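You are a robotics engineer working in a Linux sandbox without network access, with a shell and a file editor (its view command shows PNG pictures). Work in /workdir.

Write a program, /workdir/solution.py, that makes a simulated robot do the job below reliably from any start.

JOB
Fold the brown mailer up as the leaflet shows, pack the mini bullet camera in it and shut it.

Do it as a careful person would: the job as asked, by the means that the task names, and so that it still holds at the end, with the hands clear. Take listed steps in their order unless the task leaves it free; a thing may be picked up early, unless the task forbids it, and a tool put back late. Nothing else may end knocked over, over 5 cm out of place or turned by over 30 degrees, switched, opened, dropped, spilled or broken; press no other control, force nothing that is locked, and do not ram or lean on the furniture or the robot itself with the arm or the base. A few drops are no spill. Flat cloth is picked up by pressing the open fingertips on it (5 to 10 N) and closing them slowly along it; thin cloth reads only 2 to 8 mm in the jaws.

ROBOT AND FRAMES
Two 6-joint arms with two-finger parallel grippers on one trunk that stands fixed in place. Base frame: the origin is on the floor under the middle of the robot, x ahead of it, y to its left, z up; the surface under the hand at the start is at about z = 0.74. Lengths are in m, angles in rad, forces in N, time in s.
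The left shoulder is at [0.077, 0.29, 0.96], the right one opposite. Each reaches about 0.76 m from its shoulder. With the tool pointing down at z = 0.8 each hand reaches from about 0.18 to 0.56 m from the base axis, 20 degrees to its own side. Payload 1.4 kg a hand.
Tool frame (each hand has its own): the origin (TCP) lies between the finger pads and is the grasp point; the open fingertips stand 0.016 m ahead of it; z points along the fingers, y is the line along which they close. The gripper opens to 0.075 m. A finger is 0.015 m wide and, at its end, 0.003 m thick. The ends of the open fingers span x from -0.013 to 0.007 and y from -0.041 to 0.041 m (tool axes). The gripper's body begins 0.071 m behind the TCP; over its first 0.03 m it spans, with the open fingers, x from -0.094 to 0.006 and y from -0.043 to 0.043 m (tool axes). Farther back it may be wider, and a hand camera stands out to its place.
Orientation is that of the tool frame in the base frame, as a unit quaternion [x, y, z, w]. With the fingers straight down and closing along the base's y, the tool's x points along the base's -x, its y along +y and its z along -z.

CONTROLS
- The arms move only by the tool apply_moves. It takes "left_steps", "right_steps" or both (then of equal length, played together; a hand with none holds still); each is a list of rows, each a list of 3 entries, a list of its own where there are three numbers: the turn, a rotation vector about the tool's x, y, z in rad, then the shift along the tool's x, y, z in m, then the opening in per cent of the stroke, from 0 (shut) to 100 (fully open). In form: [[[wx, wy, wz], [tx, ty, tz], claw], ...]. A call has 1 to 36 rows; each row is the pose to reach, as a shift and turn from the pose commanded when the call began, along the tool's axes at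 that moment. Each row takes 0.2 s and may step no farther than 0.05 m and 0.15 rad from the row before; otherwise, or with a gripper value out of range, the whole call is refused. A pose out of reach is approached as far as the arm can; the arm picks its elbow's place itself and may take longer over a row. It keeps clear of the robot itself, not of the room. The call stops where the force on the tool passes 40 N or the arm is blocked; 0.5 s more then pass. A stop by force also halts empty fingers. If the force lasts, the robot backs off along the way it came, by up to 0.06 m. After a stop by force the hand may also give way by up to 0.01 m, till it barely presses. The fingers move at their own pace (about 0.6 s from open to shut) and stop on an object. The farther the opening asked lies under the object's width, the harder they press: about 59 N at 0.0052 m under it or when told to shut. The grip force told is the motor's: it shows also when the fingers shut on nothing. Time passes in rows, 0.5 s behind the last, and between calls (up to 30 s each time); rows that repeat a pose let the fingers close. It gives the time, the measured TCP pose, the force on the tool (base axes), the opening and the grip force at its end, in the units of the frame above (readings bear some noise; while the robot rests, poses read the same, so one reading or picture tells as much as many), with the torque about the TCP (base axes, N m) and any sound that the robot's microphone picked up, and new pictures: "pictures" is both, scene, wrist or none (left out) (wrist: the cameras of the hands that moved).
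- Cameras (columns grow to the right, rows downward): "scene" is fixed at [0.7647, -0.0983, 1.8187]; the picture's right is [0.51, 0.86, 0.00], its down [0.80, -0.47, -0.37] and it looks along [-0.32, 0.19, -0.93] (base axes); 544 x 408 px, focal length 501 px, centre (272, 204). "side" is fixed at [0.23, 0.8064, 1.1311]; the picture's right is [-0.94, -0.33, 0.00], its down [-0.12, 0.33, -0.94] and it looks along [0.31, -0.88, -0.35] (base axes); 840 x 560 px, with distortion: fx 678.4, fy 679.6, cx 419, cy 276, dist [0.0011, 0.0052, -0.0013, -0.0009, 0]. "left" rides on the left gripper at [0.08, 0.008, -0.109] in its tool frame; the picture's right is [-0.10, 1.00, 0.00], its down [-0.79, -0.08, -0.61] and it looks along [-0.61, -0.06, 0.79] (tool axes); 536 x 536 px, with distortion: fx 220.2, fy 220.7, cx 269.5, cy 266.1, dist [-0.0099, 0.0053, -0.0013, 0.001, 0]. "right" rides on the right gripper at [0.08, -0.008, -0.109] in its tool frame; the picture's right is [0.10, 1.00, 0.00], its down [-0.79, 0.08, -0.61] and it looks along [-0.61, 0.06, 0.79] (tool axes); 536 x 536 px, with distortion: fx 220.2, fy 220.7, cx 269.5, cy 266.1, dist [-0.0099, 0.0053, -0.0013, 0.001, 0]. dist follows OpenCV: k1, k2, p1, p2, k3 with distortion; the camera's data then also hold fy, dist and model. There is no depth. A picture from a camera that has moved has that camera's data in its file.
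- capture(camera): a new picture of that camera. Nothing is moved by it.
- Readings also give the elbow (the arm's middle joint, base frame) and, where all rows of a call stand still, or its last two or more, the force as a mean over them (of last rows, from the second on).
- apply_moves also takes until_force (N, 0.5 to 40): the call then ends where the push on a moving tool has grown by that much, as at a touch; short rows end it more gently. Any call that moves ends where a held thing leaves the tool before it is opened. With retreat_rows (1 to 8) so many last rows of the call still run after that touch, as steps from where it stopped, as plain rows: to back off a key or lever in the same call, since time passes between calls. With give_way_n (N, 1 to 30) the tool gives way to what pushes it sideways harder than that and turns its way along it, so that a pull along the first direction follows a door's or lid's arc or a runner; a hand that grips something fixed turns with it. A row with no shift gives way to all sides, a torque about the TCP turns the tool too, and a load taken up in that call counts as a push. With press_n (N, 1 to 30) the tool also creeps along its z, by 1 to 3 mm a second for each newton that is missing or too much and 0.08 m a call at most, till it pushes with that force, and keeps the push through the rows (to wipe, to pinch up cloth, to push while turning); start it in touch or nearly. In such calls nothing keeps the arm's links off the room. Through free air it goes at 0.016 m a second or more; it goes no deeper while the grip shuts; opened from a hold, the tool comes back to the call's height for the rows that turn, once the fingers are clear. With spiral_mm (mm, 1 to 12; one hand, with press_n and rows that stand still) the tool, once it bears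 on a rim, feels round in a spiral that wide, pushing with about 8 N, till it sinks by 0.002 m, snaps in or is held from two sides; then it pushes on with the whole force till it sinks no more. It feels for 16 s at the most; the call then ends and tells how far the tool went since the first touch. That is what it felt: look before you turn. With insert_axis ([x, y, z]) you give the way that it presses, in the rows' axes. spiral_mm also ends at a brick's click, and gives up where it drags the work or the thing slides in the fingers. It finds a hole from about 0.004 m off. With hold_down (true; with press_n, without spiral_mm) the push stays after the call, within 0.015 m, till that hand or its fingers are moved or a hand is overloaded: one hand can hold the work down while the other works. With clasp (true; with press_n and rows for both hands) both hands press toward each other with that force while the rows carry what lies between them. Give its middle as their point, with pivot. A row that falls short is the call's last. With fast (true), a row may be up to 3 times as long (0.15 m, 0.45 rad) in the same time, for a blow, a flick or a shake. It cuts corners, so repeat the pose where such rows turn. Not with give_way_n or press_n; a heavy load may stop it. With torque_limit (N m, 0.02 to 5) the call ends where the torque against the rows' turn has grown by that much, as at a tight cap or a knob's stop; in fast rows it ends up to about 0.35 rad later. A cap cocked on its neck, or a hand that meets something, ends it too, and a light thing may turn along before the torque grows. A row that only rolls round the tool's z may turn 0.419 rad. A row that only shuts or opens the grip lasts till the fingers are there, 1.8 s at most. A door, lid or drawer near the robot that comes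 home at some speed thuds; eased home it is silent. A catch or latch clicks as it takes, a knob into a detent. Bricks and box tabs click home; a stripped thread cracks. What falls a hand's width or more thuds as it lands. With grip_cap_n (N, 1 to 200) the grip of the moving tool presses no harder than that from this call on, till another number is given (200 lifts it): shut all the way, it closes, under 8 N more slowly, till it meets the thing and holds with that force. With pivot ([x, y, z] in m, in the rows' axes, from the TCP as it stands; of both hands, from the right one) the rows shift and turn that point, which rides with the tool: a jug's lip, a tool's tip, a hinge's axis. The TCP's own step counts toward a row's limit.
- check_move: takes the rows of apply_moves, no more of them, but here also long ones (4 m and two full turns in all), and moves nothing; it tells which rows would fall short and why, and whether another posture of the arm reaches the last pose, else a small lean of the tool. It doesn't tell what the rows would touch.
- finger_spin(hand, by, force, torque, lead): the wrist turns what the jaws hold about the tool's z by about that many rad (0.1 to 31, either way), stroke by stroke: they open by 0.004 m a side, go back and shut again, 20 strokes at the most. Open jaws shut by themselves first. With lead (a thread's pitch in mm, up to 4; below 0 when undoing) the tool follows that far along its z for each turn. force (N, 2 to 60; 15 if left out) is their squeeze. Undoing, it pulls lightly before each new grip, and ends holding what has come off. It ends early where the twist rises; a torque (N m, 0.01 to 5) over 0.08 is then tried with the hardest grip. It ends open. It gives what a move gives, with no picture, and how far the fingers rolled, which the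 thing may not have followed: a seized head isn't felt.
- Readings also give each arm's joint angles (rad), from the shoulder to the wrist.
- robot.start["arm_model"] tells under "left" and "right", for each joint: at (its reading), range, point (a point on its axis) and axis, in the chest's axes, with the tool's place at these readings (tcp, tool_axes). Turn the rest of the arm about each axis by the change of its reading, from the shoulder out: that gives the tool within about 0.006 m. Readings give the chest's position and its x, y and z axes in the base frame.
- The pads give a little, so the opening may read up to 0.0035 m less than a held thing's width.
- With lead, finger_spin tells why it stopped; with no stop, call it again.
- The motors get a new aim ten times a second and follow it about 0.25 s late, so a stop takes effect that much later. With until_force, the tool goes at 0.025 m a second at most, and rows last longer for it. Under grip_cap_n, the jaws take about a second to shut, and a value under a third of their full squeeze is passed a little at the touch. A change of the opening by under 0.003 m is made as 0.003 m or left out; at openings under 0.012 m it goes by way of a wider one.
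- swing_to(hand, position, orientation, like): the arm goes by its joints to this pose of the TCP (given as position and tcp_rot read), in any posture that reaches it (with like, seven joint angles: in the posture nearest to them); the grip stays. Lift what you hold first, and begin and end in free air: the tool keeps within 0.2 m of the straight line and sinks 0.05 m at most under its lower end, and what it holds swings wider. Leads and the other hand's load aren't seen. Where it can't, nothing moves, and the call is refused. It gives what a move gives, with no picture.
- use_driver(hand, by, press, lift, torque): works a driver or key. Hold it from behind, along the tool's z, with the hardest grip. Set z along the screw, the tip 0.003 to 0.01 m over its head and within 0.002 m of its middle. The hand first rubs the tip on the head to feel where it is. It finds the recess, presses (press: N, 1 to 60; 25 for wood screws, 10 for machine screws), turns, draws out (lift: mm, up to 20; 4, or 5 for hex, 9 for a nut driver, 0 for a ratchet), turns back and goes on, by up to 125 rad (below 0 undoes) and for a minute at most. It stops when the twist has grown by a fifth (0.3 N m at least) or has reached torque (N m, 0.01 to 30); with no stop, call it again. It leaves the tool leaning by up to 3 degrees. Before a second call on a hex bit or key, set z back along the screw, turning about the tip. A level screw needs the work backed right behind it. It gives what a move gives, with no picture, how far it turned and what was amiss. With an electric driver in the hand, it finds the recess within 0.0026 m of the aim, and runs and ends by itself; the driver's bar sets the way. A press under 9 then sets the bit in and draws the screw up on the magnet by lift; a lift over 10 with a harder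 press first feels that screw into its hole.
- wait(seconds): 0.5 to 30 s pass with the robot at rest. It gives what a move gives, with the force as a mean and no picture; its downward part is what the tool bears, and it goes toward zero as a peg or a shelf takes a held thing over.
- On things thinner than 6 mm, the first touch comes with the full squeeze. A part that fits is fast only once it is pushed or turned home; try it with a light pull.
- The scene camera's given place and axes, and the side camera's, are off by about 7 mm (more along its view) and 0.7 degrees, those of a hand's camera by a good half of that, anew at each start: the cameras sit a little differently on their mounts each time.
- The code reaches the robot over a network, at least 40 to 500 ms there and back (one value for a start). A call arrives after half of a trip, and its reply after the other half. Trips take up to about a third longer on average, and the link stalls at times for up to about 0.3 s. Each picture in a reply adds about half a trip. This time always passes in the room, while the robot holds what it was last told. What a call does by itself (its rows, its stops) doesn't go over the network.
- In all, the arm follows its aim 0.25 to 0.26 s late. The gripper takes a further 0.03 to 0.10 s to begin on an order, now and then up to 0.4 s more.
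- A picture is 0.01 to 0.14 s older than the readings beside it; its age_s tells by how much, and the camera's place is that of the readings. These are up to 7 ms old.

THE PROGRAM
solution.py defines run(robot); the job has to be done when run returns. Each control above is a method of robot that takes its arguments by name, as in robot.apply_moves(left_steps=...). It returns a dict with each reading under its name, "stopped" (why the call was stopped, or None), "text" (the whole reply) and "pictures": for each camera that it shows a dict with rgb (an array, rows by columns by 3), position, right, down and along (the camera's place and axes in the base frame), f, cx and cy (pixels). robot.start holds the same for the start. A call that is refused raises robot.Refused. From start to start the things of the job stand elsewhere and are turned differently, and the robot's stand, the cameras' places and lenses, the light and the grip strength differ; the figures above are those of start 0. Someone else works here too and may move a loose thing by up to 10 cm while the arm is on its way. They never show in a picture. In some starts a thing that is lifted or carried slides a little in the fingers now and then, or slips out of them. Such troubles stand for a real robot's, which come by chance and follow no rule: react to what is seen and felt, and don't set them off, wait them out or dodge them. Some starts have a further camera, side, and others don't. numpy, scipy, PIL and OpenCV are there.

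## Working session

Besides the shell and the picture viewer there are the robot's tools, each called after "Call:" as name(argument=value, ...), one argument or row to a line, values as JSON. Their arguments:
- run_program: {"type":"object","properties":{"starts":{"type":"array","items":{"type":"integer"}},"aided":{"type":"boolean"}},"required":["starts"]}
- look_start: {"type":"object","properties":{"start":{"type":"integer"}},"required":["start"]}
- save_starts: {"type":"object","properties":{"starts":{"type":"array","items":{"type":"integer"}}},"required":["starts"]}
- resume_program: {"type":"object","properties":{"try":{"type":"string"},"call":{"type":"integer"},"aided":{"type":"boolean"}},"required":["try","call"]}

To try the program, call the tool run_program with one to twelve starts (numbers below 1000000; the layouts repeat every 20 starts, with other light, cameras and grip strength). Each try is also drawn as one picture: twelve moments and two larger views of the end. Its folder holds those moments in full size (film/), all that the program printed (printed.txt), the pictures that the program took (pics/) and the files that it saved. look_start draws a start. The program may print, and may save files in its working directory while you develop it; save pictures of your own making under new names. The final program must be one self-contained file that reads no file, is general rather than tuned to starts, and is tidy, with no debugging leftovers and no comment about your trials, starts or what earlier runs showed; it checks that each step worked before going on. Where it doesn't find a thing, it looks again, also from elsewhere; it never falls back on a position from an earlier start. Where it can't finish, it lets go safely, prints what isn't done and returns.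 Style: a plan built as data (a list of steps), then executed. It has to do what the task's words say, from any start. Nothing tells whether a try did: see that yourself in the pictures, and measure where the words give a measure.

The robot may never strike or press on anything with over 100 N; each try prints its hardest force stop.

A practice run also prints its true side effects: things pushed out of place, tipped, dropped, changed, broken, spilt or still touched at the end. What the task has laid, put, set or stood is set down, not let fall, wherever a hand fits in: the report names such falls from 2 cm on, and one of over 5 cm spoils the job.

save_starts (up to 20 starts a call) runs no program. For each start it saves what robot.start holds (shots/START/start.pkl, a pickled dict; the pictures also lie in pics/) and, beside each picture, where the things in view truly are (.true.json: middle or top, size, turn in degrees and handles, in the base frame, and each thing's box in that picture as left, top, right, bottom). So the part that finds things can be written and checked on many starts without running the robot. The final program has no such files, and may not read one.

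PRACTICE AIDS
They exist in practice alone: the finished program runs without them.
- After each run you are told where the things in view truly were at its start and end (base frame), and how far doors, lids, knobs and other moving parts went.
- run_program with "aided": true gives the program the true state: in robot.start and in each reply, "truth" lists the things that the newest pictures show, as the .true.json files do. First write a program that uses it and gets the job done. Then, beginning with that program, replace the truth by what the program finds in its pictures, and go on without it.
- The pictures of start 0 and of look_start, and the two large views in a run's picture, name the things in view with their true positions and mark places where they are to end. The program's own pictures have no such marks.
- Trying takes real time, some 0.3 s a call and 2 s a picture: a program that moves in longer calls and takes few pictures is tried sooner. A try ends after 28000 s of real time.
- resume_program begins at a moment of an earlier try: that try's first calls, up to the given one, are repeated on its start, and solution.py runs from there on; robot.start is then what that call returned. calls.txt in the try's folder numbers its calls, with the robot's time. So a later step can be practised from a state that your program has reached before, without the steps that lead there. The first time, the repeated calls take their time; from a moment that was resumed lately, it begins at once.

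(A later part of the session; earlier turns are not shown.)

```bash
cd /workdir && cat src/b_sight.py
```

```text
# ---------------------------------------------------------------- seeing

CREASES = list(PANELS)[1:]
WIDE = [name for name in CREASES if PANELS[name].length > 10]       # the panels whose angle can be seen
ITEM = np.array([42.0, 92.0, 42.0])     # the bullet camera, lying along its y
BROWNER = 0.29          # log(red / blue) of the card over that of the table
FINGER_END = np.array([5.0, 2.2, 15.0])     # what a hand's camera sees of a shut fingertip
UNKNOWNS = {'mailer': (100, 100, 30), **dict.fromkeys(CREASES, (0.5,)),
            **{f'{side} joints': (1, 1, 2, 3, 2, 2) for side in SIDES},
            **dict.fromkeys(SIDES, (2.5, 2.5, 5.5, 0.3, 0.3, 0.3)), **dict.fromkeys(('scene', 'side'), (5, 5, 11, 0.5, 0.5, 0.5))}
SLOTS = {name: slice(end - len(doubts), end) for (name, doubts), end in zip(UNKNOWNS.items(), np.cumsum([*map(len, UNKNOWNS.values())]))}


def lineage(name):
    return [name] + lineage(PANELS[name].parent) if name else []


def unit(vectors):
    return vectors / np.linalg.norm(vectors, axis=-1, keepdims=True)


class Slabs:
    """The panels as convex solids on the flat blank, with points along their edges."""

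    def __init__(self, spacing=6.0):
        planes, edges = [], []
        up = np.array([0.0, 0.0, 1.0])
        for number, panel in enumerate(PANELS.values()):
            corners = np.c_[panel.outline, np.zeros(len(panel.outline))]
            own = [(*up, -CARD), (*-up, 0)]
            for first, last in zip(corners, np.roll(corners, -1, axis=0)):
                along, count = unit(last - first), round(np.linalg.norm(last - first) / spacing)
                outward = np.cross(along, up)
                outward *= np.sign(outward @ (first - corners.mean(axis=0)))
                own.append((*outward, -outward @ first))
                for part, (height, face) in product((np.arange(count) + 0.5) / max(count, 1), ((CARD, up), (0, -up))):
                    point = first + part * (last - first) + height * up
                    if point[0] > -111 or abs(point[1]) > 13:       # not in the thumb notch
                        edges.append((number, point, along, outward, face))
            planes.append(own + own[:1] * (10 - len(own)))
        self.planes = np.array(planes)
        self.panel, self.points, self.along, self.outward, self.face = map(np.array, zip(*edges))

    def first_hit(self, frames, eye, points):
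        """Where the rays from the eye through these points first meet card, in parts of the way to each point."""
        planes = (self.planes @ np.linalg.inv(frames)).astype(np.float32)
        height = (planes @ np.r_[eye, 1]).astype(np.float32)[..., None]
        slope = planes[..., :3] @ (points - eye).T.astype(np.float32) + 1e-9
        crossing = -height / slope
        enter, leave = np.where(slope < 0, crossing, 0).max(axis=1), np.where(slope > 0, crossing, np.inf).min(axis=1)
        return np.where(enter < leave, enter, np.inf).min(axis=0)


SLABS = Slabs()
MOVED_BY = np.array([[name not in CREASES or name in lineage(panel) for name, doubts in UNKNOWNS.items() for _ in doubts] for panel in PANELS])


class Belief:
    """What is known of the mailer, the joints' offsets and the cameras' seats, with its covariance."""

    def __init__(self, values=None, covariance=None):
        doubts = np.concatenate(list(UNKNOWNS.values()))
        self.values = np.zeros(len(doubts)) if values is None else values.copy()
        self.covariance = np.diag(doubts ** 2) if covariance is None else covariance.copy()

    def __getitem__(self, name):
        return self.values[SLOTS[name]]

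    def changed(self, name, value):
        other = Belief(self.values, self.covariance)
        other.values[SLOTS[name]] = value
        return other

    def loosen(self, name, doubt):
        self.covariance[SLOTS[name], SLOTS[name]] += np.eye(len(self[name])) * np.square(doubt)

    def bending(self, bent):
        """The belief after these creases were bent to about these angles, and the others shaken."""
        other = Belief(self.values, self.covariance)
        for name in filter(self.is_free, CREASES):
            other[name][:] = bent.get(name, self[name])
            other.loosen(name, 15 if name in bent and name in WIDE else 1.5)
        return other

    def lock(self, name, angle):
        """Takes a crease as fast at this angle from now on."""
        self[name][:] = angle
        self.covariance[SLOTS[name]] = self.covariance[:, SLOTS[name]] = 0
        self.loosen(name, 0.01)

    def is_free(self, name):
        return self.doubt(name)[0] > 0.02

    def doubt(self, name):
        return np.sqrt(np.diag(self.covariance)[SLOTS[name]])

    @property
    def mailer(self):
        x, y, yaw = self['mailer']
        return Mailer(shift(x, y, TABLE_Z) @ turn(z=yaw), {'floor': 0.0, **{name: self[name][0] for name in CREASES}})

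    def arm_joints(self, side, reading):
        return backward(side, read_tool(reading, side)) + np.radians(self[f'{side} joints'])


def spin(point, axis):
    """The twist of one degree about a line."""
    return np.radians(np.r_[axis, np.cross(point, axis)])


@dataclass
class Edges:
    """Points on the edges that a camera should see."""
    panel: np.ndarray
    points: np.ndarray
    pixels: np.ndarray
    normals: np.ndarray     # in the picture, away from the panel
    outer: np.ndarray       # True where no card lies behind


class View:
    def __init__(self, name, reading):
        picture = reading['pictures'][name]
        self.name, self.reading = name, reading
        self.focal = np.array([picture['f'], picture.get('fy', picture['f'])])
        self.centre = np.array([picture['cx'], picture['cy']])
        self.said = rigid(np.multiply(picture['position'], 1000), np.c_[picture['right'], picture['down'], picture['along']])
        matrix = np.vstack([np.c_[np.diag(self.focal), self.centre], (0, 0, 1)])
        rgb = cv2.undistort(picture['rgb'], matrix, np.array(picture.get('dist', np.zeros(5)), float))
        rgb = cv2.GaussianBlur(rgb.astype(np.float32), (0, 0), 0.7) + 8
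        self.light = np.log(rgb.mean(axis=2))
        self.brown = np.log(rgb[..., 0] / rgb[..., 2])
        self.light -= np.percentile(self.light, 85)
        self.brown = (self.brown - np.percentile(self.brown[self.light > -0.25], 15)) / BROWNER
        dark = (self.light < -0.65) & (cv2.blur(self.brown, (3, 3)) < 0.35)
        self.blind = cv2.dilate(cv2.morphologyEx(dark.astype(np.uint8), cv2.MORPH_OPEN, np.ones((4, 4))), np.ones((7, 7))).astype(np.float32)
        self.blind[:4] = self.blind[-4:] = self.blind[:, :4] = self.blind[:, -4:] = 1

    def frame(self, belief):
        seat = self.said @ shift(*belief[self.name][:3]) @ turn(*belief[self.name][3:])
        if self.name not in SIDES:
            return seat
        return chain(self.name, belief.arm_joints(self.name, self.reading))[0] @ inverse(read_tool(self.reading, self.name)) @ seat

    def project(self, frame, points):
        own = place(inverse(frame), points)
        return own[..., :2] / np.maximum(own[..., 2:], 1) * self.focal + self.centre

    @staticmethod
    def sample(layer, pixels, outside=0.0):
        flat = pixels.reshape(len(pixels), -1, 2).astype(np.float32)
        return cv2.remap(layer, flat, None, cv2.INTER_LINEAR, borderValue=outside).reshape(pixels.shape[:-1])

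    def behind_arms(self, belief, eye, points):
        hands = {side: Aim(chain(side, belief.arm_joints(side, self.reading))[0], self.reading[f'{side}_width'] * 1000) for side in SIDES}
        arms = np.vstack([balls(side, hand, True) for side, hand in hands.items() if side != self.name])
        toward, rays = arms[:, :3] - eye, unit(points - eye)
        depth = rays @ toward.T
        near = (toward ** 2).sum(axis=1) - depth ** 2 < arms[:, 3] ** 2
        return np.any(near & (depth > 0) & (depth < np.linalg.norm(points - eye, axis=1)[:, None]), axis=1)

    def edges(self, belief):
        frame, mailer = self.frame(belief), belief.mailer
        eye, frames = frame[:3, 3], np.array([mailer.carried(name) for name in PANELS])
        axes = frames[SLABS.panel, :3, :3]
        points, along, outward, face = (np.einsum('nij,nj->ni', axes, part) for part in (SLABS.points, SLABS.along, SLABS.outward, SLABS.face))
        points += frames[SLABS.panel, :3, 3]
        sight, pixels = unit(points - eye), self.project(frame, points)
        rim = ((outward * sight).sum(axis=1) * (face * sight).sum(axis=1) < 0) & (self.sample(self.blind, pixels, 1) < 0.5)
        rim &= (np.abs((along * sight).sum(axis=1)) < 0.95) & ~self.behind_arms(belief, eye, points)
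        panel, points, pixels, along, sight, away = (part[rim] for part in (SLABS.panel, points, pixels, along, sight, outward + face))
        across = unit(np.cross(along, sight))
        across *= np.sign((across * away).sum(axis=1))[:, None]
        beyond = (SLABS.first_hit(frames, eye, points + 2.5 * across) - 1) * np.linalg.norm(points - eye, axis=1)
        normals = unit(self.project(frame, points + along) - pixels)[:, ::-1] * (1, -1)
        normals *= np.sign((normals * (self.project(frame, points + across) - pixels)).sum(axis=1))[:, None]
        seam = (panel == list(PANELS).index('lid')) & (mailer.angles['lid'] > 25)
        return Edges(*(part[beyond > np.where(seam, -8, 9)] for part in (panel, points, pixels, normals, np.isinf(beyond))))

    def contrasts(self, edges, reach):
        """How much the picture looks like each edge (0 to 1), every half pixel across it."""
        steps = np.arange(-2 * reach - 3, 2 * reach + 4) / 2
        tangents = edges.normals[:, ::-1] * (1, -1)
        grid = edges.pixels[:, None, None] + steps[:, None, None] * edges.normals[:, None, None] + np.array([[-1.5], [0], [1.5]]) * tangents[:, None, None]
        brown, light, blind = (self.sample(layer, grid).mean(axis=2) for layer in (self.brown, self.light, self.blind))
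        strength = np.where(edges.outer[:, None], (brown[:, :-6] - brown[:, 6:]) / 0.5, np.abs(light[:, :-6] - light[:, 6:]) / 0.16)
        return steps[3:-3], np.tanh(np.maximum(strength, 0)) * (blind[:, 3:-3] < 0.5)

    def twists(self, belief):
        """How each unknown moves the card as seen from this camera."""
        mailer, frame = belief.mailer, self.frame(belief)
        twists = np.zeros((len(belief.values), 6))
        twists[SLOTS['mailer']] = [(0, 0, 0, 1, 0, 0), (0, 0, 0, 0, 1, 0), spin(mailer.frame[:3, 3], (0, 0, 1))]
        for name in CREASES:
            crease = mailer.crease(name)
            twists[SLOTS[name]] = spin(crease[:3, 3], -crease[:3, 1])
        twists[SLOTS[self.name]] = [(0, 0, 0, *-axis) for axis in frame[:3, :3].T] + [spin(frame[:3, 3], -axis) for axis in frame[:3, :3].T]
        if self.name in SIDES:
            _, points, axes = chain(self.name, belief.arm_joints(self.name, self.reading))
            twists[SLOTS[f'{self.name} joints']] = [spin(point, -axis) for point, axis in zip(points, axes)]
        return twists

    def slopes(self, belief, points, normals):
        """How far points move along their normals in the picture, for each unknown; and the pixels to a mm there."""
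        frame = self.frame(belief)
        own = place(inverse(frame), points)
        scaled = normals * self.focal / own[:, 2:]
        gradient = np.c_[scaled, -(scaled * own[:, :2]).sum(axis=1) / own[:, 2]] @ frame[:3, :3].T
        return np.c_[np.cross(points, gradient), gradient] @ self.twists(belief).T, self.focal[0] / own[:, 2]

    def matches(self, belief, reach):
        """The edges that are found near where they should be: slopes and misses in units of their noise, and weights."""
        edges = self.edges(belief)
        if not len(edges.points):
            return np.zeros((0, len(belief.values))), np.zeros(0), np.zeros(0)
        slopes, scale = self.slopes(belief, edges.points, edges.normals)
        width = 1.5 + reach * scale[:, None]
        steps, contrast = self.contrasts(edges, int(min(width.max(), 50)) + 1)
        peaks = np.pad((contrast[:, 1:-1] >= contrast[:, :-2]) & (contrast[:, 1:-1] > contrast[:, 2:]), ((0, 0), (1, 1)))
        merit = contrast * peaks * np.maximum(1 - (steps / width) ** 2, 0)
        best, rows = merit.argmax(axis=1), np.arange(len(merit))
        found = merit[rows, best] > 0.3
        noise = np.hypot(0.5, scale * np.hypot(0.6, reach / 5))
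        weights = np.where(edges.outer, 0.25, 0.1) * np.minimum(scale * 2, 1) * contrast[rows, best]
        return (slopes * MOVED_BY[edges.panel] / noise[:, None])[found], (steps[best] / noise)[found], weights[found]

    def marks(self, belief, slack=1.5):
        """For each edge point that should show, how well it does (-0.5 to 0.5)."""
        edges = self.edges(belief)
        if not len(edges.points):
            return edges, np.zeros(0)
        width = 1 + slack * self.focal[0] / place(inverse(self.frame(belief)), edges.points)[:, 2:]
        steps, contrast = self.contrasts(edges, int(min(width.max(), 20)) + 1)
        return edges, (contrast * (np.abs(steps) <= width)).max(axis=1) - 0.5


def refine(prior, belief, views, reaches=(10, 6, 4, 2.5, 2.5)):
    """Fits the belief to the pictures, looking for each edge within so many mm, round by round."""
    known = np.linalg.inv(prior.covariance)
    for reach in reaches:
        slopes, misses, weights = (np.concatenate(part) for part in zip(*(view.matches(belief, reach) for view in views)))
        step = np.zeros(len(known))
        for _ in range(6):
            weighted = slopes.T * (weights / (1 + ((misses - slopes @ step) / 1.5) ** 2))
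            information = known + weighted @ slopes
            step = np.linalg.solve(information, weighted @ misses + known @ (prior.values - belief.values))
        belief = Belief(belief.values + step, np.linalg.inv(information))
    return belief


def agreement(belief, views, slack=1.5):
    """The sum of all marks, and the part of the outline that shows where it should."""
    seen = [view.marks(belief, slack) for view in views]
    outline = np.concatenate([marks[edges.outer] for edges, marks in seen])
    return sum((marks - 0.25).sum() for _, marks in seen), (outline > 0).sum() / (len(outline) + 10)


def scan(belief, views, name, expected, doubt):
    """Tries a crease at every angle that it may have."""
    def merit(angle):
        return agreement(belief.changed(name, angle), views, 3)[0] - 2 * np.log1p(((angle - expected) / doubt) ** 2)

    return belief.changed(name, max([belief[name][0], *np.arange(-45 if 'front ear' in name else -12, 91 if name == 'lid' else 112, 6.0)], key=merit))


def search(belief, views, span, turning):
    """Tries the mailer all over the table, within `span` of where it was, for brown inside its outline and none outside."""
    mailer = belief.mailer
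    frames = np.array([mailer.carried(name) for name in PANELS])
    grid = np.array([*product(np.arange(-150, 310, 20.0), np.arange(-250, 251, 20.0), [CARD / 2])])
    inside = np.vstack([place(frame, grid[np.all(grid @ planes[:, :3].T + planes[:, 3] < 0, axis=1)]) for frame, planes in zip(frames, SLABS.planes)])
    ground = place(mailer.frame, grid)
    ground = ground[np.linalg.norm(ground[:, None, :2] - inside[:, :2], axis=2).min(axis=1) < 55]
    steps = np.arange(-span, span + 1, max(span / 16, 5))
    shifts, yaws = np.array([*product(steps, steps, [0])]), np.arange(-turning, turning + 1, 5)
    merit = np.zeros((len(yaws), len(shifts)))
    for view in views:
        frame = view.frame(belief)
        outside = ground[np.isinf(SLABS.first_hit(frames, frame[:3, 3], ground))]
        points, signs = np.vstack([inside, outside]), np.r_[np.ones(len(inside)), -np.ones(len(outside))]
        card = cv2.GaussianBlur(np.clip(view.brown - 0.55, -0.4, 0.4) * (1 - view.blind), (0, 0), 1.5)
        for row, yaw in zip(merit, yaws):
            turned = place(mailer.frame @ turn(z=yaw) @ inverse(mailer.frame), points)
            row += view.sample(card, view.project(frame, turned + shifts[:, None])) @ signs
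    yaw, best = np.unravel_index(merit.argmax(), merit.shape)
    return belief.changed('mailer', belief['mailer'] + (*shifts[best, :2], yaws[yaw]))


def seat_camera(belief, view, earlier):
    """Learns how a hand's camera sits from where it sees the open fingertips: they are what is dark from two places."""
    tool = chain(view.name, belief.arm_joints(view.name, view.reading))[0]
    tips = place(tool, [(FINGER_END + (0, view.reading[f'{view.name}_width'] * 500, 0)) * (1, s, 1) for s in (-1, 1)])
    misses, zoom, half = [], 4, 18
    for pixel in view.project(view.frame(belief), tips):
        patch = np.exp(view.sample(np.maximum(view.light, earlier.light), pixel - half + np.mgrid[:2 * half * zoom, :2 * half * zoom].T / zoom))
        dark, bright = np.percentile(patch, (6, 60))
        count, blobs = cv2.connectedComponents((patch < (dark + bright) / 2).astype(np.uint8))
        rows, columns = np.nonzero(blobs == 1 + np.bincount(blobs[-1], minlength=max(count, 2))[1:].argmax())
        if bright < 1.6 * dark or not len(rows) or rows.min() < zoom:
            raise Trouble(f'the {view.name} fingertips do not stand out')
        end = rows < rows.min() + 2 * zoom
        misses += [columns[end].mean() / zoom - half, rows[end].mean() / zoom - half]
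    slopes = np.zeros((4, len(belief.values)))
    slopes[:, SLOTS[view.name]] = view.slopes(belief, np.repeat(tips, 2, axis=0), np.tile(np.eye(2), (2, 1)))[0][:, SLOTS[view.name]]
    gain = belief.covariance @ slopes.T @ np.linalg.inv(slopes @ belief.covariance @ slopes.T + 0.5 ** 2 * np.eye(4))
    return Belief(belief.values + gain @ misses, belief.covariance - gain @ slopes @ belief.covariance)


def spot_item(belief, view, middle, span):
    """The likeliest frame for the bullet camera within `span` of a place, and how clearly it stands out (about 1 in full light).

    Its white top is less brown than what lies beside it, all the way round.
    """
    cell, frame = 3, view.frame(belief)
    steps = np.arange(-span - 66, span + 67, cell)
    grid = np.stack([*np.meshgrid(steps, steps), np.zeros((len(steps),) * 2)], axis=-1)
    layer = np.clip(view.brown, np.interp(cv2.blur(view.light, (5, 5)), (-1.3, -0.8), (0.1, -0.6)), 0.7).astype(np.float32)
    best = (-1.0, None)
    for yaw in range(0, 180, 4):
        points = place(shift(*middle, TABLE_Z + ITEM[2] - 4) @ turn(z=yaw), grid)
        brown = view.sample(layer, view.project(frame, points))

        def patches(size, centres):
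            return np.array([np.roll(cv2.blur(brown, size), (-y // cell, -x // cell), (0, 1)) for x, y in centres])

        inside = np.vstack([patches((3, 13), product((-12, 12), (-21, 21))), patches((9, 3), [(0, -39), (0, 39)])])
        outside = np.vstack([patches((3, 13), product((-24, 24), (-21, 21))), patches((9, 3), [(0, -54), (0, 54)])])
        marks = (outside - inside) / (np.abs(outside - inside) + 0.12)
        merit = (marks.mean(axis=0) + marks.min(axis=0) - inside.mean(axis=0)) / 2 - inside.std(axis=0)
        merit[(np.linalg.norm(grid, axis=2) > span) | (points[..., 0] > 640)] = -1
        peak = np.unravel_index(merit.argmax(), merit.shape)
        if merit[peak] > best[0] and not view.behind_arms(belief, frame[:3, 3], points[peak][None])[0]:
            best = merit[peak], shift(*points[peak][:2], TABLE_Z) @ turn(z=yaw)
    return best[::-1]


def fit(prior, start, views, bent, reaches):
    """Refines a belief; creases that were bent, or whose edges do not show, are tried at other angles too."""
    belief = refine(prior, start, views, reaches)
    seen = [view.marks(belief) for view in views]
    panels, marks = np.concatenate([edges.panel for edges, _ in seen]), np.concatenate([marks for _, marks in seen])
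    odd = sum((lineage(name) for number, name in enumerate(PANELS) if marks[panels == number].sum() < -2), [])
    prior = Belief(prior.values, prior.covariance)
    for name in filter(prior.is_free, WIDE):
        if name in odd and name not in bent:
            prior.loosen(name, 8)
        if name in odd or name in bent:
            belief = scan(belief, views, name, prior[name][0], prior.doubt(name)[0])
    return refine(prior, belief, views, (5, 3.5, 2.5, 2.5))


class Eyes:
    """Keeps the belief up to date."""

    def __init__(self, arms):
        self.arms = arms
        self.belief = Belief().changed('mailer', (340, 150, 0))
        self.fixed = [name for name in ('scene', 'side') if name in arms.robot.start['pictures']]
        self.views = {}

    def take(self, names):
        self.views = {name: View(name, {**self.arms.reading, **self.arms.robot.capture(camera=name)}) for name in names}
        return list(self.views.values())

    def find_blank(self, name, span, turning, earlier=None):
        """The first sight of the flat blank in a camera, which also tells how that camera is off."""
        views = self.take([name])
        prior = seat_camera(self.belief, views[0], earlier) if name in SIDES else self.belief
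        belief = refine(prior, search(prior, views, span, turning), views, (20, 12, 7, 4, 2.5, 2.5))
        if agreement(belief, views)[1] < 0.7:
            raise Trouble(f'the {name} camera does not show the blank')
        self.belief = belief

    def expect(self, name, value, doubt):
        self.belief = self.belief.changed(name, value)
        self.belief.loosen(name, doubt)

    def look(self, names, slid, outcomes):
        """Looks at the mailer, which may have slid by about so many mm; each outcome tells what angles its bent creases may have."""
        views = self.take(names)
        self.belief.loosen('mailer', (slid, slid, slid / 2))
        for side in SIDES:
            self.belief.loosen(f'{side} joints', (0.15, 0.15, 0.2, 0.4, 0.4, 0.4))

        def best(fits):
            return max(fits, key=lambda fitted: agreement(fitted[0], views)[0])

        priors = [(self.belief.bending(bent), bent) for bent in outcomes]
        belief, prior, bent = best([(fit(prior, prior, views, bent, (6 + slid, 4 + slid / 2, 4)), prior, bent) for prior, bent in priors])
        self.belief = prior
        lost = Belief(prior.values, prior.covariance)
        lost.loosen('mailer', (100, 100, 30))
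        for span, turning, enough in ((40, 15, 0.82), (130, 35, 0.82), (260, 60, 0.6)):
            if agreement(belief, views)[1] < enough:
                belief, = best([(belief,), (fit(lost, search(lost, views, span, turning), views, bent, (12 + span / 40, 7, 4)),)])
        if agreement(belief, views)[1] < 0.6:
            raise Trouble('the mailer is not seen clearly')
        self.belief = belief

    def item(self, middle, span, least):
        """The bullet camera in the latest pictures, or None."""
        found = [spot_item(self.belief, view, middle, span) for view in self.views.values() if view.name != 'side']
        frame, merit = max(found, key=lambda pair: pair[1])
        return frame if merit > least else None
```

```bash
cd /workdir && cat src/a_core.py
```

```text
"""Fold a roll-end mailer from its flat blank, pack the bullet camera and shut the lid.

Lengths are in mm, forces in N and angles in degrees unless a name says otherwise; joint angles are in rad.
The mailer's frame lies under the middle of its floor: u toward the lid, v to the left, z up.
"""
import re
from contextlib import suppress
from dataclasses import dataclass, field, replace
from functools import partial
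from itertools import product

import cv2
import numpy as np
from scipy.spatial.transform import Rotation

# ---------------------------------------------------------------- geometry

TABLE_Z = 740.0
SIDES = {'left': 1, 'right': -1}
OTHER = {'left': 'right', 'right': 'left'}


class Trouble(Exception):
    """A step did not go as planned."""


def sin(degrees):
    return np.sin(np.radians(degrees))


def cos(degrees):
    return np.cos(np.radians(degrees))


def atan(y, x):
    return np.degrees(np.arctan2(y, x))


def rigid(position=(0, 0, 0), axes=np.eye(3)):
    frame = np.eye(4)
    frame[:3, :3], frame[:3, 3] = axes, position
    return frame


def shift(x=0.0, y=0.0, z=0.0):
    return rigid((x, y, z))


def turn(x=0.0, y=0.0, z=0.0):
    """The frame turned by this rotation vector."""
    return rigid(axes=cv2.Rodrigues(np.radians([x, y, z], dtype=float))[0])


def inverse(frame):
    return rigid(-frame[:3, :3].T @ frame[:3, 3], frame[:3, :3].T)


def place(frame, points):
    return np.asarray(points, float) @ frame[:3, :3].T + frame[:3, 3]


def rotvec(frame):
    return Rotation.from_matrix(frame[:3, :3]).as_rotvec(degrees=True)


def heading(frame):
    return atan(frame[1, 0], frame[0, 0])


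def gap(a, b):
    """Distance and angle between two frames."""
    step = inverse(a) @ b
    return np.linalg.norm(step[:3, 3]), np.linalg.norm(rotvec(step))


def between(a, b, part):
    step = inverse(a) @ b
    return a @ shift(*part * step[:3, 3]) @ turn(*part * rotvec(step))


# ---------------------------------------------------------------- the mailer

CARD = 2.8
CREASE_STRENGTH = 0.9       # the moment that folds a crease, in N mm for each mm of its length
ELASTIC = 17.0              # a crease bent no farther than this springs back fully
KEPT = 0.63                 # the part of any further bend that stays


def set_by(angle):
    """The angle that a crease springs back to from this one."""
    return KEPT * (angle - ELASTIC)


@dataclass
class Panel:
    parent: str
    crease: np.ndarray      # on the flat blank: x toward the panel, y along the crease, z out of the inner face
    outline: np.ndarray     # (u, v) on the flat blank

    def __post_init__(self):
        own = place(inverse(self.crease), np.c_[self.outline, np.zeros(len(self.outline))])
        self.length = own[:, 0].max()
        self.bounds = own[:, :2].min(axis=0), own[:, :2].max(axis=0)
        self.strength = CREASE_STRENGTH * np.ptp(own[own[:, 0] < 1, 1])


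def cut_pattern():
    def panel(parent, u, v, direction, outline):
        return Panel(parent, shift(u, v, CARD / 2) @ turn(z=direction), np.array(outline, float))

    def mirrored(half):
        return half + [(u, -v) for u, v in half[::-1]]

    panels = {
        'floor': panel(None, 0, 0, 0, mirrored([(-54, 93.3), (54, 93.3)])),
        'front wall': panel('floor', -54, 0, 180, mirrored([(-112, 90), (-54, 90)])),
        'back wall': panel('floor', 54, 0, 0, mirrored([(54, 90), (112, 90)])),
        'lid': panel('back wall', 112, 0, 0, mirrored([(112, 82), (216.6, 82)])),
        'tuck flap': panel('lid', 216.6, 0, 0, mirrored([(216.6, 77.8), (249, 77.5), (261, 72.5), (267.7, 59)])),
    }
    ear = [(57, 90), (110, 90), (108.5, 114), (95, 138.4), (61, 138.4), (57, 135)]
    for side, s in SIDES.items():
        for name, parent, u, v, outline in [
            ('front ear', 'front wall', -83.5, 90, [(-u, v) for u, v in ear]),
            ('back ear', 'back wall', 83.5, 90, ear),
            ('outer wall', 'floor', 0, 93.3, [(-55, 93.3), (55, 93.3), (55, 151.3), (-55, 151.3)]),
            ('wall top', f'{side} outer wall', 0, 151.3, [(-51, 151.3), (51, 151.3), (51, 158), (-51, 158)]),
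            ('inner wall', f'{side} wall top', 0, 158, [(-51, 158), (51, 158), (48.5, 213), (-48.5, 213)]),
            ('lid wing', 'lid', 162, 82, [(114.5, 82), (118, 95), (125.5, 105.5), (139, 118), (159, 130.6), (193, 130.6), (210, 82)]),
        ]:
            panels[f'{side} {name}'] = panel(parent, u, s * v, s * 90, [(a, s * b) for a, b in outline])
    return panels


PANELS = cut_pattern()


@dataclass
class Mailer:
    frame: np.ndarray
    angles: dict = field(default_factory=lambda: dict.fromkeys(PANELS, 0.0))

    def carried(self, name):
        """Takes points of the flat blank to where this panel has carried them, in the base frame."""
        panel = PANELS[name]
        if panel.parent is None:
            return self.frame
        return self.crease(name) @ turn(y=-self.angles[name]) @ inverse(panel.crease)

    def crease(self, name):
        return self.carried(PANELS[name].parent) @ PANELS[name].crease

    def face(self, name):
        """The crease's frame, turned with its panel."""
        return self.crease(name) @ turn(y=-self.angles[name])

    def folded(self, angles):
        return Mailer(self.frame, {**self.angles, **angles})

    def toward(self, station, part):
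        """The mailer so far on its way to a station (x, y, heading) on the table."""
        first = np.r_[self.frame[:2, 3], heading(self.frame)]
        x, y, yaw = first + part * (station - first)
        return Mailer(shift(x, y, TABLE_Z) @ turn(z=yaw), self.angles)

    def spring(self, name, angle):
        """The moment that bends a crease from where it rests to this angle."""
        rest = self.angles[name]
        farthest = max(angle, rest / KEPT + ELASTIC)
        return PANELS[name].strength * (angle - max(rest, set_by(angle))) / (farthest - set_by(farthest))

    def blocks(self):
        return [(self.face(name), (*panel.bounds[0], -CARD / 2), (*panel.bounds[1], CARD / 2)) if panel.parent else
                (self.frame, (*panel.bounds[0], 0), (*panel.bounds[1], CARD)) for name, panel in PANELS.items()]

    def corners(self):
        return np.vstack([place(self.carried(name), np.c_[panel.outline, np.full(len(panel.outline), CARD / 2)])
                          for name, panel in PANELS.items()])


# ---------------------------------------------------------------- the arms

DOWN = rigid(axes=np.diag([-1.0, 1.0, -1.0]))
TIP = np.array([-2.0, 0.0, 16.0])
WRIST = np.array([-44.0, 0.0, -166.3])
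HAND = np.array([*product((-80, -44, -8), (-30, 0, 30), (-85,), (16,)), *product((-58, -30), (-44, 44), (-95,), (12,)),
                 (-44, 0, -130, 35), (-44, 0, -166, 36), (30, 0, -120, 9), (55, 0, -120, 9), (88, 0, -118, 23)], float)
FINGERS = np.array([(-2, 0, 10, 7), (-5, 0, -8, 10), (-10, 0, -28, 14), (-20, 0, -52, 18)], float)
FURNITURE = [(np.eye(4), (-2000, -2000, 0), (2000, 2000, TABLE_Z)), (np.eye(4), (-200, -480, 0), (165, 480, 895))]
STROKE = 75.0
ZERO = np.array([0, 0, 1, 1, 1, 0]) * np.pi / 2
LOWER = np.array([-2.583, -1.535, 0.4, -1.535, 0.035, -2.059])
UPPER = np.array([3.019, 2.059, 3.054, 1.535, 3.106, 2.059])
STIFFNESS = np.array([80, 80, 80, 10, 10, 10]) * 1000.0     # N mm / rad
SAG = 3.0                           # how far the readings sink under a firm press
DEAD_BAND = np.array([4, 13, 9, 9, 9, 5.5]) / 1000
DETOURS = sorted(product((0, -50, -100, 50), (0, 60, 130), (0, 30, 70, 120)), key=np.linalg.norm)      # ahead, outward, up


def chain(side, joints):
    """The tool's frame, and a point and the direction of each joint's axis."""
    s = SIDES[side]
    points = [(60, 919), (80, 960), (80, 1224), (325, 1284), (325, 1210), (325, 1210)]
    axes = [(0, 0, -s), (0, 1, 0), (0, 1, 0), (0, 1, 0), (s, 0, 0), (0, 0, s)]
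    frame, lines = np.eye(4), []
    for (x, z), axis, angle in zip(points, np.array(axes), np.degrees(joints - ZERO)):
        lines.append((place(frame, (x, 300 * s, z)), frame[:3, :3] @ axis))
        frame = frame @ shift(x, 300 * s, z) @ turn(*axis * angle) @ shift(-x, -300 * s, -z)
    return frame @ shift(281, 300 * s, 1043.7) @ DOWN, *np.swapaxes(lines, 0, 1)


def forward(side, joints):
    """The tool's frame and its Jacobian."""
    tool, points, axes = chain(side, joints)
    return tool, np.vstack([np.cross(axes, tool[:3, 3] - points).T, axes.T])


def backward(side, tool):
    """The joint angles for a tool frame; the elbow's is out of its range where the arm is too short."""
    s = SIDES[side]
    x, y, z = place(tool, WRIST) - (60, 300 * s, 960)
    azimuth = np.arctan2(y, x)
    m = turn(z=-np.degrees(azimuth)) @ tool @ DOWN
    pitch, lean, roll = np.arctan2(m[0, 2], m[2, 2]), -np.arcsin(m[1, 2]), np.arctan2(m[1, 0], m[1, 1])
    out, up = np.hypot(x, y) - 20 + 74 * np.sin(pitch), z + 74 * np.cos(pitch)
    upper, fore, crank = 264, np.hypot(245, 60), np.arctan2(245, 60)
    bend = np.arccos(np.clip((out ** 2 + up ** 2 - upper ** 2 - fore ** 2) / (2 * upper * fore), -1, 1))
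    shoulder = np.arctan2(out, up) - np.arctan2(fore * np.sin(bend), upper + fore * np.cos(bend))
    return ZERO + (-s * azimuth, shoulder, bend - crank, pitch - shoulder - bend + crank, s * lean, s * roll)


def margin(joints):
    return min((joints - LOWER).min(), (UPPER - joints).min())


@dataclass
class Aim:
    """Where a hand truly is to be, how far open, and what it presses with there (base axes)."""
    tool: np.ndarray
    width: float = 0.0
    force: np.ndarray = field(default_factory=lambda: np.zeros(3))
    moment: np.ndarray = field(default_factory=lambda: np.zeros(3))     # about the TCP, N mm

    def toward(self, other, part):
        mixed = [a + part * (b - a) for a, b in
                 [(self.width, other.width), (self.force, other.force), (self.moment, other.moment)]]
        return Aim(between(self.tool, other.tool, part), *mixed)

    def moved(self, x=0.0, y=0.0, z=0.0):
        return Aim(shift(x, y, z) @ self.tool, self.width)

    def drawn_back(self, distance):
        return Aim(self.tool @ shift(z=-distance), self.width)

    def opened(self, width):
        return replace(self, width=width)

    def pushing(self, force):
        return Aim(self.tool, self.width, force, np.cross(self.tool[:3, :3] @ TIP, force))


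def aim(frame, point, attitude, width=0.0, finger=0, force=(0, 0, 0), moment=(0, 0, 0)):
    """Puts the middle of the fingertips, or the tip of the finger on that side of the tool's y, on a point.

    All is given in `frame`; `attitude` turns the hand from pointing down that frame's z.
    """
    tip = TIP + (0, finger * width / 2, 0)
    tool = frame @ shift(*point) @ attitude @ DOWN @ shift(*-tip)
    force = frame[:3, :3] @ force
    return Aim(tool, width, force, frame[:3, :3] @ moment + np.cross(tool[:3, :3] @ tip, force))


def motor_joints(side, goal, offsets=0.0):
    """The joint angles that reach an aim, and how far beyond them the soft joints must be told to go."""
    joints = backward(side, goal.tool)
    return joints - offsets, forward(side, joints)[1].T @ np.r_[goal.force, goal.moment] / STIFFNESS


def reach_margin(side, path):
    return min(margin(sum(motor_joints(side, goal))) for goal in path)


def within_reach(side, goal):
    """The aim, with the hand turned about its fingertips as far as the joints need."""
    tool = goal.tool
    for _ in range(12):
        tool = chain(side, np.clip(backward(side, tool), LOWER + 0.03, UPPER - 0.03))[0]
        tool = shift(*place(goal.tool, TIP) - place(tool, TIP)) @ tool
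    return replace(goal, tool=tool)


def balls(side, goal, fingers=False):
    """The arm as balls (x, y, z, radius)."""
    _, points, axes = chain(side, backward(side, goal.tool))
    own = np.vstack([HAND] + [FINGERS + (0, s * goal.width / 2, 0, 0) for s in (-1, 1) if fingers])
    links = [*np.linspace(points[2], points[3], 6), points[4] + SIDES[side] * 45 * axes[4], points[4] + SIDES[side] * 72 * axes[4]]
    return np.vstack([np.c_[place(goal.tool, own[:, :3]), own[:, 3]], np.c_[links, np.full(len(links), 35)]])


@dataclass
class Obstacles:
    blocks: list            # (frame, low corner, high corner)
    arm: np.ndarray = field(default_factory=lambda: np.zeros((0, 4)))
    load: float = 0.0       # the radius of what the moving hand holds

    def room(self, side, path, fingers=False):
        """How far the arm keeps from them on a path."""
        own = np.vstack([balls(side, goal, fingers) for goal in path] + [(*goal.tool[:3, 3], self.load) for goal in path if self.load])
        rooms = [np.linalg.norm(own[:, :3] - ball[:3], axis=1) - ball[3] - 10 for ball in self.arm]
        for frame, low, high in self.blocks:
            points = place(inverse(frame), own[:, :3])
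            rooms.append(np.linalg.norm(points - np.clip(points, low, high), axis=1))
        return (np.min(rooms, axis=0) - own[:, 3]).min()

    def ease(self, side, path, fingers=False):
        """Above 1 where a path is well within reach and clear, below 0 where it cannot be gone."""
        return min(reach_margin(side, path) / 0.15, self.room(side, path, fingers) / 15)


def easiest(side, make, around=Obstacles(FURNITURE), **choices):
    """Of all choices for the ways that `make` lays out, the first that is easy to go, else the easiest."""
    best = (-0.5, None)
    for values in product(*choices.values()):
        choice = dict(zip(choices, values))
        score = around.ease(side, sum(make(**choice).values(), []))
        if score > best[0]:
            best = (score, choice)
        if score >= 1:
            break
    if best[1] is None:
        raise Trouble(f'the {side} arm cannot get there')
    return best[1]


def read_tool(reading, side):
    return rigid(np.multiply(reading[f'{side}_position'], 1000), Rotation.from_quat(reading[f'{side}_tcp_rot']).as_matrix())


class Arm:
    """Turns aims into commands: it allows for the joints' offsets, softness and friction."""

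    def __init__(self, side, reading):
        self.side = side
        self.offsets = np.zeros(6)      # true minus read joint angles
        self.rest_at(reading)

    def rest_at(self, reading):
        self.commanded = read_tool(reading, self.side)
        self.joints = backward(self.side, self.commanded)
        self.drag = np.zeros(6)         # the way each joint last moved
        self.aim = Aim(forward(self.side, self.joints + self.offsets)[0], reading[f'{self.side}_width'] * 1000)

    def command_for(self, goal):
        joints, give = motor_joints(self.side, goal, self.offsets)
        self.drag = np.clip(self.drag + (joints - self.joints) / 0.002, -1, 1)
        self.joints, self.aim = joints, goal
        return forward(self.side, np.clip(joints + give + DEAD_BAND * self.drag, LOWER + 0.004, UPPER - 0.004))[0]

    def row(self, command, width):
        step = inverse(self.commanded) @ command
        return [np.radians(rotvec(step)).tolist(), (step[:3, 3] / 1000).tolist(), float(np.clip(100 * width / STROKE, 0, 100))]


class Arms:
    def __init__(self, robot):
        self.robot = robot
        self.reading = robot.start
        self.clicks = 0
        self.arm = {side: Arm(side, robot.start) for side in SIDES}

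    def width(self, side):
        return self.reading[f'{side}_width'] * 1000

    def tool(self, side):
        """Where the tool truly is, as far as the readings tell."""
        return forward(side, backward(side, read_tool(self.reading, side)) + self.arm[side].offsets)[0]

    def miss(self, side):
        """How far the fingertips are from their aim."""
        return np.linalg.norm(place(self.arm[side].aim.tool, TIP) - place(self.tool(side), TIP))

    def correct(self, side, offsets):
        """Takes over new joint offsets; the hand stays where it is."""
        arm = self.arm[side]
        arm.offsets, arm.aim = offsets, replace(arm.aim, tool=chain(side, arm.joints + offsets)[0])

    def move(self, side, path, pace=20.0, rest=1, grip=None):
        """Takes a hand through a list of aims, at about `pace` mm a row."""
        arm = self.arm[side]
        goals, last = [], arm.aim
        for goal in path:
            distance, angle = gap(last.tool, goal.tool)
            count = int(np.ceil(max(distance / pace, angle / (2 + pace / 5), np.linalg.norm(goal.force - last.force) / 4,
                                    abs(goal.width - last.width) / (2 * pace), 1)))
            goals += [last.toward(goal, (i + 1) / count) for i in range(count)]
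            last = goal
        if reach_margin(side, goals) < -0.12:
            raise Trouble(f'the {side} arm cannot reach')
        goals += [last] * rest
        rows, command = [], arm.commanded
        for number, goal in enumerate(goals):
            start, command = command, arm.command_for(goal)
            distance, angle = gap(start, command)
            count = int(np.ceil(max(distance / 47, angle / 8.3, 1)))
            rows += [(between(start, command, (i + 1) / count), goal.width, number) for i in range(count)]
        for first in range(0, len(rows), 36):
            part = rows[first:first + 36]
            options = {f'{side}_steps': [arm.row(command, width) for command, width, _ in part]}
            if grip:
                options['grip_cap_n'] = grip
            self.reading = self.robot.apply_moves(**options)
            arm.commanded = part[-1][0]
            self.clicks += self.reading['text'].count('click')
            stop = self.reading['stopped']
            if stop:
                self.take_up(side)
            if stop and 'left the tool' in stop:
                row = min(map(int, re.findall(r'row (\d+)', stop) + [len(part)]))
                return self.move(side, goals[part[row - 1][2]:], pace=40, rest=0)
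            if stop:
                raise Trouble(f'the {side} arm was {stop}')
            if any(float(metres) > 0.02 for metres in re.findall(r'short by (\d+\.\d+) m', self.reading['text'])):
                raise Trouble(f'the {side} arm fell short')

    def take_up(self, side):
        """A stop leaves both hands where they are; the other one takes up its push again."""
        held = self.arm[OTHER[side]].aim
        for arm in self.arm.values():
            arm.rest_at(self.reading)
        if np.any(held.force):
            self.move(OTHER[side], [held])

    def settle(self, side, most=10.0, rounds=3, tolerance=2.0):
        """Pushes on, with up to `most` N, till the hand has truly reached its aim."""
        arm = self.arm[side]
        for _ in range(rounds):
            goal = arm.aim
            if self.miss(side) < tolerance:
                return
            joints = backward(side, goal.tool)
            missing = joints - backward(side, self.tool(side))
            loaded = missing * arm.drag > 0
            arm.drag = np.where(np.abs(missing) > 0.002, np.sign(missing), arm.drag)
            load = np.r_[goal.force, goal.moment] + np.linalg.solve(forward(side, joints)[1].T, STIFFNESS * missing * loaded)
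            load *= most / max(most, np.linalg.norm(load[:3]))
            self.move(side, [replace(goal, force=load[:3], moment=load[3:])])

    def follow(self, side, path, most):
        """Goes from aim to aim and settles at each; the push found at one is kept for the next."""
        force, moment = np.zeros((2, 3))
        for goal in path:
            self.move(side, [replace(goal, force=goal.force + force, moment=goal.moment + moment)], pace=10)
            self.settle(side, most, 2)
            force, moment = self.arm[side].aim.force - goal.force, self.arm[side].aim.moment - goal.moment

    def press(self, side, goal):
        """Sets the fingertips down at an aim, and only then builds up its force. Tells how much higher they met something."""
        free = Aim(goal.tool, goal.width)
        self.move(side, [free.moved(z=9)], pace=15, rest=0)
        self.settle(side, 3, 1)
        self.move(side, [free.moved(z=-6)], pace=5)
        higher = np.clip((self.tool(side) - goal.tool)[2, 3] - SAG, -10, 6)
        self.move(side, [replace(goal, tool=shift(z=higher) @ goal.tool)])
        return higher

    def withdraw(self, side):
        """Opens a hand a little and draws it back and up, as far as it will go."""
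        free = Aim(self.tool(side), min(self.width(side) + 20, STROKE))
        for distance in (0, 20, 45):
            with suppress(Trouble):
                self.move(side, [within_reach(side, free.drawn_back(distance).moved(z=distance / 3))], pace=12)

    def travel(self, side, goal, around):
        """Goes to an aim through free air, by the joints, with the least detour that keeps clear."""
        here = self.arm[side].aim
        first, last = (backward(side, end.tool) for end in (here, goal))
        count = int(np.ceil(max(gap(here.tool, goal.tool)[0] / 30, np.abs(last - first).max() / 0.12, 4)))
        parts = np.arange(1, count) / count
        direct = [Aim(forward(side, first + part * (last - first))[0], here.toward(goal, part).width) for part in parts]
        enough, best = min(1, around.ease(side, [here, goal], fingers=True)) - 0.05, (-np.inf, None)
        for x, y, z in DETOURS:
            path = [step.moved(*sin(180 * part) ** 0.7 * np.array([x, SIDES[side] * y, z])) for step, part in zip(direct, parts)]
            best = max(best, (around.ease(side, path, fingers=True), path), key=lambda pair: pair[0])
            if best[0] >= enough:
                break
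        if best[0] < min(enough, 0):
            raise Trouble(f'the {side} arm finds no free way')
        self.move(side, best[1] + [goal], pace=45)
        self.anchor(side)

    def anchor(self, side):
        """Rows are relative to the last command; where the readings show that it was lost, it is given anew."""
        arm = self.arm[side]
        joints = backward(side, arm.commanded)
        if np.any(np.abs(backward(side, read_tool(self.reading, side)) - joints) > 2 * DEAD_BAND):
            self.reading = self.robot.swing_to(hand=side, position=(arm.commanded[:3, 3] / 1000).tolist(), like=np.insert(joints, 2, 0).tolist(),
                                               orientation=Rotation.from_matrix(arm.commanded[:3, :3]).as_quat().tolist())
```

```bash
cd /workdir && cp dev/final_v1.py /tmp/v1.py && ls runs/095_start113 runs/095_start113/pics | head -30; ls runs/095_start113/pics/*.png | wc -l; sed -n 240,330p runs/095_start113/calls.txt | cut -c1-110; cat dev/calls.py | head -30
```

```text
runs/095_start113:
calls.txt
film
film.png
pics
printed.txt
solution.py

runs/095_start113/pics:
000_left.json
000_left.png
000_right.json
000_right.png
000_scene.json
000_scene.png
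000_side.json
000_side.png
006_left.json
006_left.png
007_right.json
007_right.png
008_scene.json
008_scene.png
010_left.json
010_left.png
014_right.json
014_right.png
015_side.json
015_side.png
016_scene.json
215
240 353.7 s capture
241 353.8 s capture
242 359.0 s apply_moves
243 359.7 s swing_to
244 364.5 s apply_moves
245 364.6 s capture
246 364.7 s capture
247 364.8 s capture
248 365.8 s apply_moves
249 367.6 s apply_moves
250 368.6 s apply_moves
251 370.0 s apply_moves
252 372.1 s apply_moves
253 372.2 s capture
254 372.3 s capture
255 372.4 s capture
256 377.1 s apply_moves
257 377.1 s capture
258 377.2 s capture
259 377.4 s capture
260 378.4 s apply_moves
261 380.0 s apply_moves
262 381.1 s apply_moves
263 382.7 s apply_moves
264 382.8 s capture
265 382.9 s capture
266 383.0 s capture
267 383.1 s capture
268 386.4 s apply_moves
269 386.5 s capture
270 386.6 s capture
271 386.7 s capture
272 387.7 s apply_moves
273 390.1 s apply_moves
274 394.3 s apply_moves
275 395.3 s apply_moves
276 396.2 s apply_moves
277 398.6 s apply_moves
278 398.7 s capture
279 398.8 s capture
280 398.9 s capture
281 399.0 s capture
282 403.6 s apply_moves
283 403.6 s capture
284 403.8 s capture
285 403.9 s capture
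286 405.0 s apply_moves
287 407.4 s apply_moves
288 410.9 s apply_moves
289 411.9 s apply_moves
290 412.9 s apply_moves
291 415.5 s apply_moves
292 415.5 s capture
293 415.6 s capture
294 415.8 s capture
295 415.9 s capture
296 419.6 s apply_moves
297 422.6 s apply_moves
298 427.4 s apply_moves
299 432.2 s apply_moves
300 432.2 s capture
301 432.3 s capture
302 432.4 s capture
303 433.5 s apply_moves
304 435.3 s apply_moves
305 436.9 s apply_moves
306 439.0 s apply_moves
307 439.1 s capture
308 439.2 s capture
309 439.3 s capture
310 445.4 s apply_moves
311 445.5 s capture
312 445.6 s capture
313 445.7 s capture
314 446.7 s apply_moves
315 449.1 s apply_moves
316 453.3 s apply_moves
317 454.2 s apply_moves
318 455.2 s apply_moves
319 456.2 s apply_moves
320 458.5 s apply_moves
321 458.6 s capture
322 458.7 s capture
323 458.8 s capture
324 458.9 s capture
325 463.4 s apply_moves
326 464.1 s swing_to
327 464.2 s capture
328 464.3 s capture
329 464.4 s capture
330 465.6 s apply_moves
"""calls.py run first last: the readings of these calls, in the mailer's frame as last believed"""
exec(open('/workdir/dev/p.py').read())
L=load(sys.argv[1]); a,z=int(sys.argv[2]),int(sys.argv[3])
for c in L['calls']:
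    if a<=c['n']<=z and c['k']!='capture':
        b=unplain([l for l in L['looks'] if l['n']<c['n']][-1]['after']); I=inverse(b.mailer.frame); o=c['o']
        h='left' if 'left_steps' in c['a'] or c['a'].get('hand')=='left' else 'right'; T=I@chain(h,b.arm_joints(h,o))[0]; w=o[h+'_width']*1e3
        print('#%d'%c['n'],h[0],c['k'][:2],'rows',len(c['a'].get(h+'_steps',[])),'tips',fmt(place(T,TIP+(0,w/2,0)),1),'/',fmt(place(T,TIP-(0,w/2,0)),1),'w%.1f g%.0f'%(w,o[h+'_grip_force']),'F',fmt(I[:3,:3]@o[h+'_contact_force']),o['stopped'] or '')
```

```bash
cd /workdir && sed -n 330,510p runs/095_start113/calls.txt | awk '{printf "%s:%s:%s ", $1,$2,substr($4,1,1)} END{print ""}'; ls runs/095_start113/pics/*side.png | sed 's/.*\///' | tr '\n' ' '; cat dev/mont.py; cat dev/crop.py
```

```text
330:465.6:a 331:467.9:a 332:472.1:a 333:473.1:a 334:474.1:a 335:476.6:a 336:476.7:c 337:476.8:c 338:476.9:c 339:477.0:c 340:482.6:a 341:482.6:c 342:482.7:c 343:482.9:c 344:483.9:a 345:485.4:a 346:486.6:a 347:488.2:a 348:488.2:c 349:488.4:c 350:488.5:c 351:488.6:c 352:494.1:a 353:497.1:a 354:501.9:a 355:504.5:a 356:504.6:c 357:504.7:c 358:504.8:c 359:506.7:a 360:508.2:a 361:509.6:a 362:512.8:a 363:512.9:c 364:513.0:c 365:513.1:c 366:515.9:a 367:515.9:c 368:516.0:c 369:516.2:c 370:517.2:a 371:518.6:a 372:520.6:a 373:522.1:a 374:522.2:c 375:522.3:c 376:522.4:c 377:530.5:a 378:531.8:a 379:533.4:a 380:535.6:a 381:543.2:a 382:544.4:a 383:546.0:a 384:546.0:c 385:546.1:c 386:546.3:c 387:546.4:c 388:551.2:a 389:552.0:s 390:552.0:c 391:552.1:c 392:552.2:c 393:553.3:a 394:555.2:a 395:560.6:a 396:562.2:a 397:563.4:a 398:566.7:a 399:574.8:a 400:576.0:a 401:577.6:a 402:577.6:c 403:577.7:c 404:577.9:c 405:578.0:c 406:583.7:a 407:584.4:s 408:584.5:c 409:584.6:c 410:584.7:c 411:585.7:a 412:587.7:a 413:592.9:a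 414:595.9:a 415:612.9:a 416:614.0:a 417:615.6:a 418:615.7:c 419:615.8:c 420:615.9:c 421:616.0:c 422:620.8:a 423:620.9:c 424:621.0:c 425:621.1:c 426:622.2:a 427:624.1:a 428:629.3:a 429:632.3:a 430:639.7:a 431:640.9:a 432:642.5:a 433:642.5:c 434:642.6:c 435:642.7:c 436:642.8:c 437:647.3:a 438:647.4:c 439:647.5:c 440:647.6:c 441:648.6:a 442:650.5:a 443:655.7:a 444:663.1:a 445:680.2:a 446:681.3:a 447:682.9:a 448:683.0:c 449:683.1:c 450:683.2:c 451:683.3:c 452:687.9:a 453:687.9:c 454:688.0:c 455:688.1:c 456:689.2:a 457:691.1:a 458:696.3:a 459:699.3:a 460:711.5:a 461:712.7:a 462:714.2:a 463:714.3:c 464:714.4:c 465:714.5:c 466:714.6:c 467:719.4:a 468:719.4:c 469:719.5:c 470:719.6:c 471:720.6:a 472:722.6:a 473:727.8:a 474:730.8:a 475:738.2:a 476:739.4:a 477:741.0:a 478:741.0:c 479:741.1:c 480:741.2:c 481:741.3:c 482:746.0:a 483:746.0:c 484:746.1:c 485:746.2:c 486:747.3:a 487:749.2:a 488:754.4:a 489:757.4:a 490:764.9:a 491:766.1:a 492:767.6:a 493:767.7:c 494:767.8:c 495:767.9:c 496:768.0:c 497:771.8:a 498:773.2:a 499:774.6:a 500:777.0:a 501:779.5:a 502:780.5:a 503:781.9:a 504:783.3:a 505:785.6:a 506:786.5:s 
000_side.png 015_side.png 038_side.png 054_side.png 059_side.png 071_side.png 076_side.png 084_side.png 088_side.png 107_side.png 114_side.png 128_side.png 133_side.png 146_side.png 151_side.png 164_side.png 170_side.png 182_side.png 188_side.png 201_side.png 207_side.png 215_side.png 219_side.png 244_side.png 253_side.png 264_side.png 271_side.png 279_side.png 283_side.png 290_side.png 295_side.png 304_side.png 309_side.png 318_side.png 326_side.png 333_side.png 337_side.png 347_side.png 353_side.png 362_side.png 367_side.png 374_side.png 382_side.png 389_side.png 393_side.png 400_side.png 410_side.png 416_side.png 428_side.png 434_side.png 445_side.png 450_side.png 460_side.png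 465_side.png 476_side.png 481_side.png 491_side.png 496_side.png 506_side.png 511_side.png 521_side.png import sys
from PIL import Image, ImageDraw
def mont(files,out,cols=3,scale=1.0,gamma=0.8):
    ims=[]
    for f in files:
        im=Image.open(f).convert('RGB').point(lambda v:255*(v/255)**gamma)
        if scale!=1: im=im.resize((int(im.width*scale),int(im.height*scale)),Image.LANCZOS)
        ImageDraw.Draw(im).text((4,4),f.split('/')[-1],fill=(255,255,0)); ims.append(im)
    w=max(i.width for i in ims);h=max(i.height for i in ims)
    cols=min(cols,len(ims))
    W=Image.new('RGB',(w*cols,h*((len(ims)+cols-1)//cols)))
    for i,im in enumerate(ims): W.paste(im,((i%cols)*w,(i//cols)*h))
    W.save(out)
if __name__=='__main__': mont(sys.argv[3:],'/workdir/dev/m.png',int(sys.argv[1]),float(sys.argv[2]))
"""crop.py run x0 y0 x1 y1 cols scale names... -> dev/m.png"""
import sys
from PIL import Image, ImageDraw
run=sys.argv[1]; box=tuple(map(int,sys.argv[2:6])); cols=int(sys.argv[6]); sc=float(sys.argv[7]); ims=[]
for n in sys.argv[8:]:
    im=Image.open('/workdir/runs/%s/pics/%s.png'%(run,n if '_' in n else n+'_side')).convert('RGB').crop(box).point(lambda v:255*(v/255)**.8)
    im=im.resize((int(im.width*sc),int(im.height*sc)),Image.LANCZOS); ImageDraw.Draw(im).text((4,4),n,fill=(255,255,0)); ims.append(im)
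w,h=ims[0].size; W=Image.new('RGB',(w*min(cols,len(ims)),h*((len(ims)+cols-1)//cols)))
for i,im in enumerate(ims): W.paste(im,((i%cols)*w,(i//cols)*h))
W.save('/workdir/dev/m.png')
```

```bash
cd /workdir && python3 dev/mont.py 2 0.6 runs/095_start113/pics/{367,389}_side.png; python3 -c "
from PIL import Image
print(Image.open('/workdir/dev/m.png').size)"
```

```text
(1008, 336)
```

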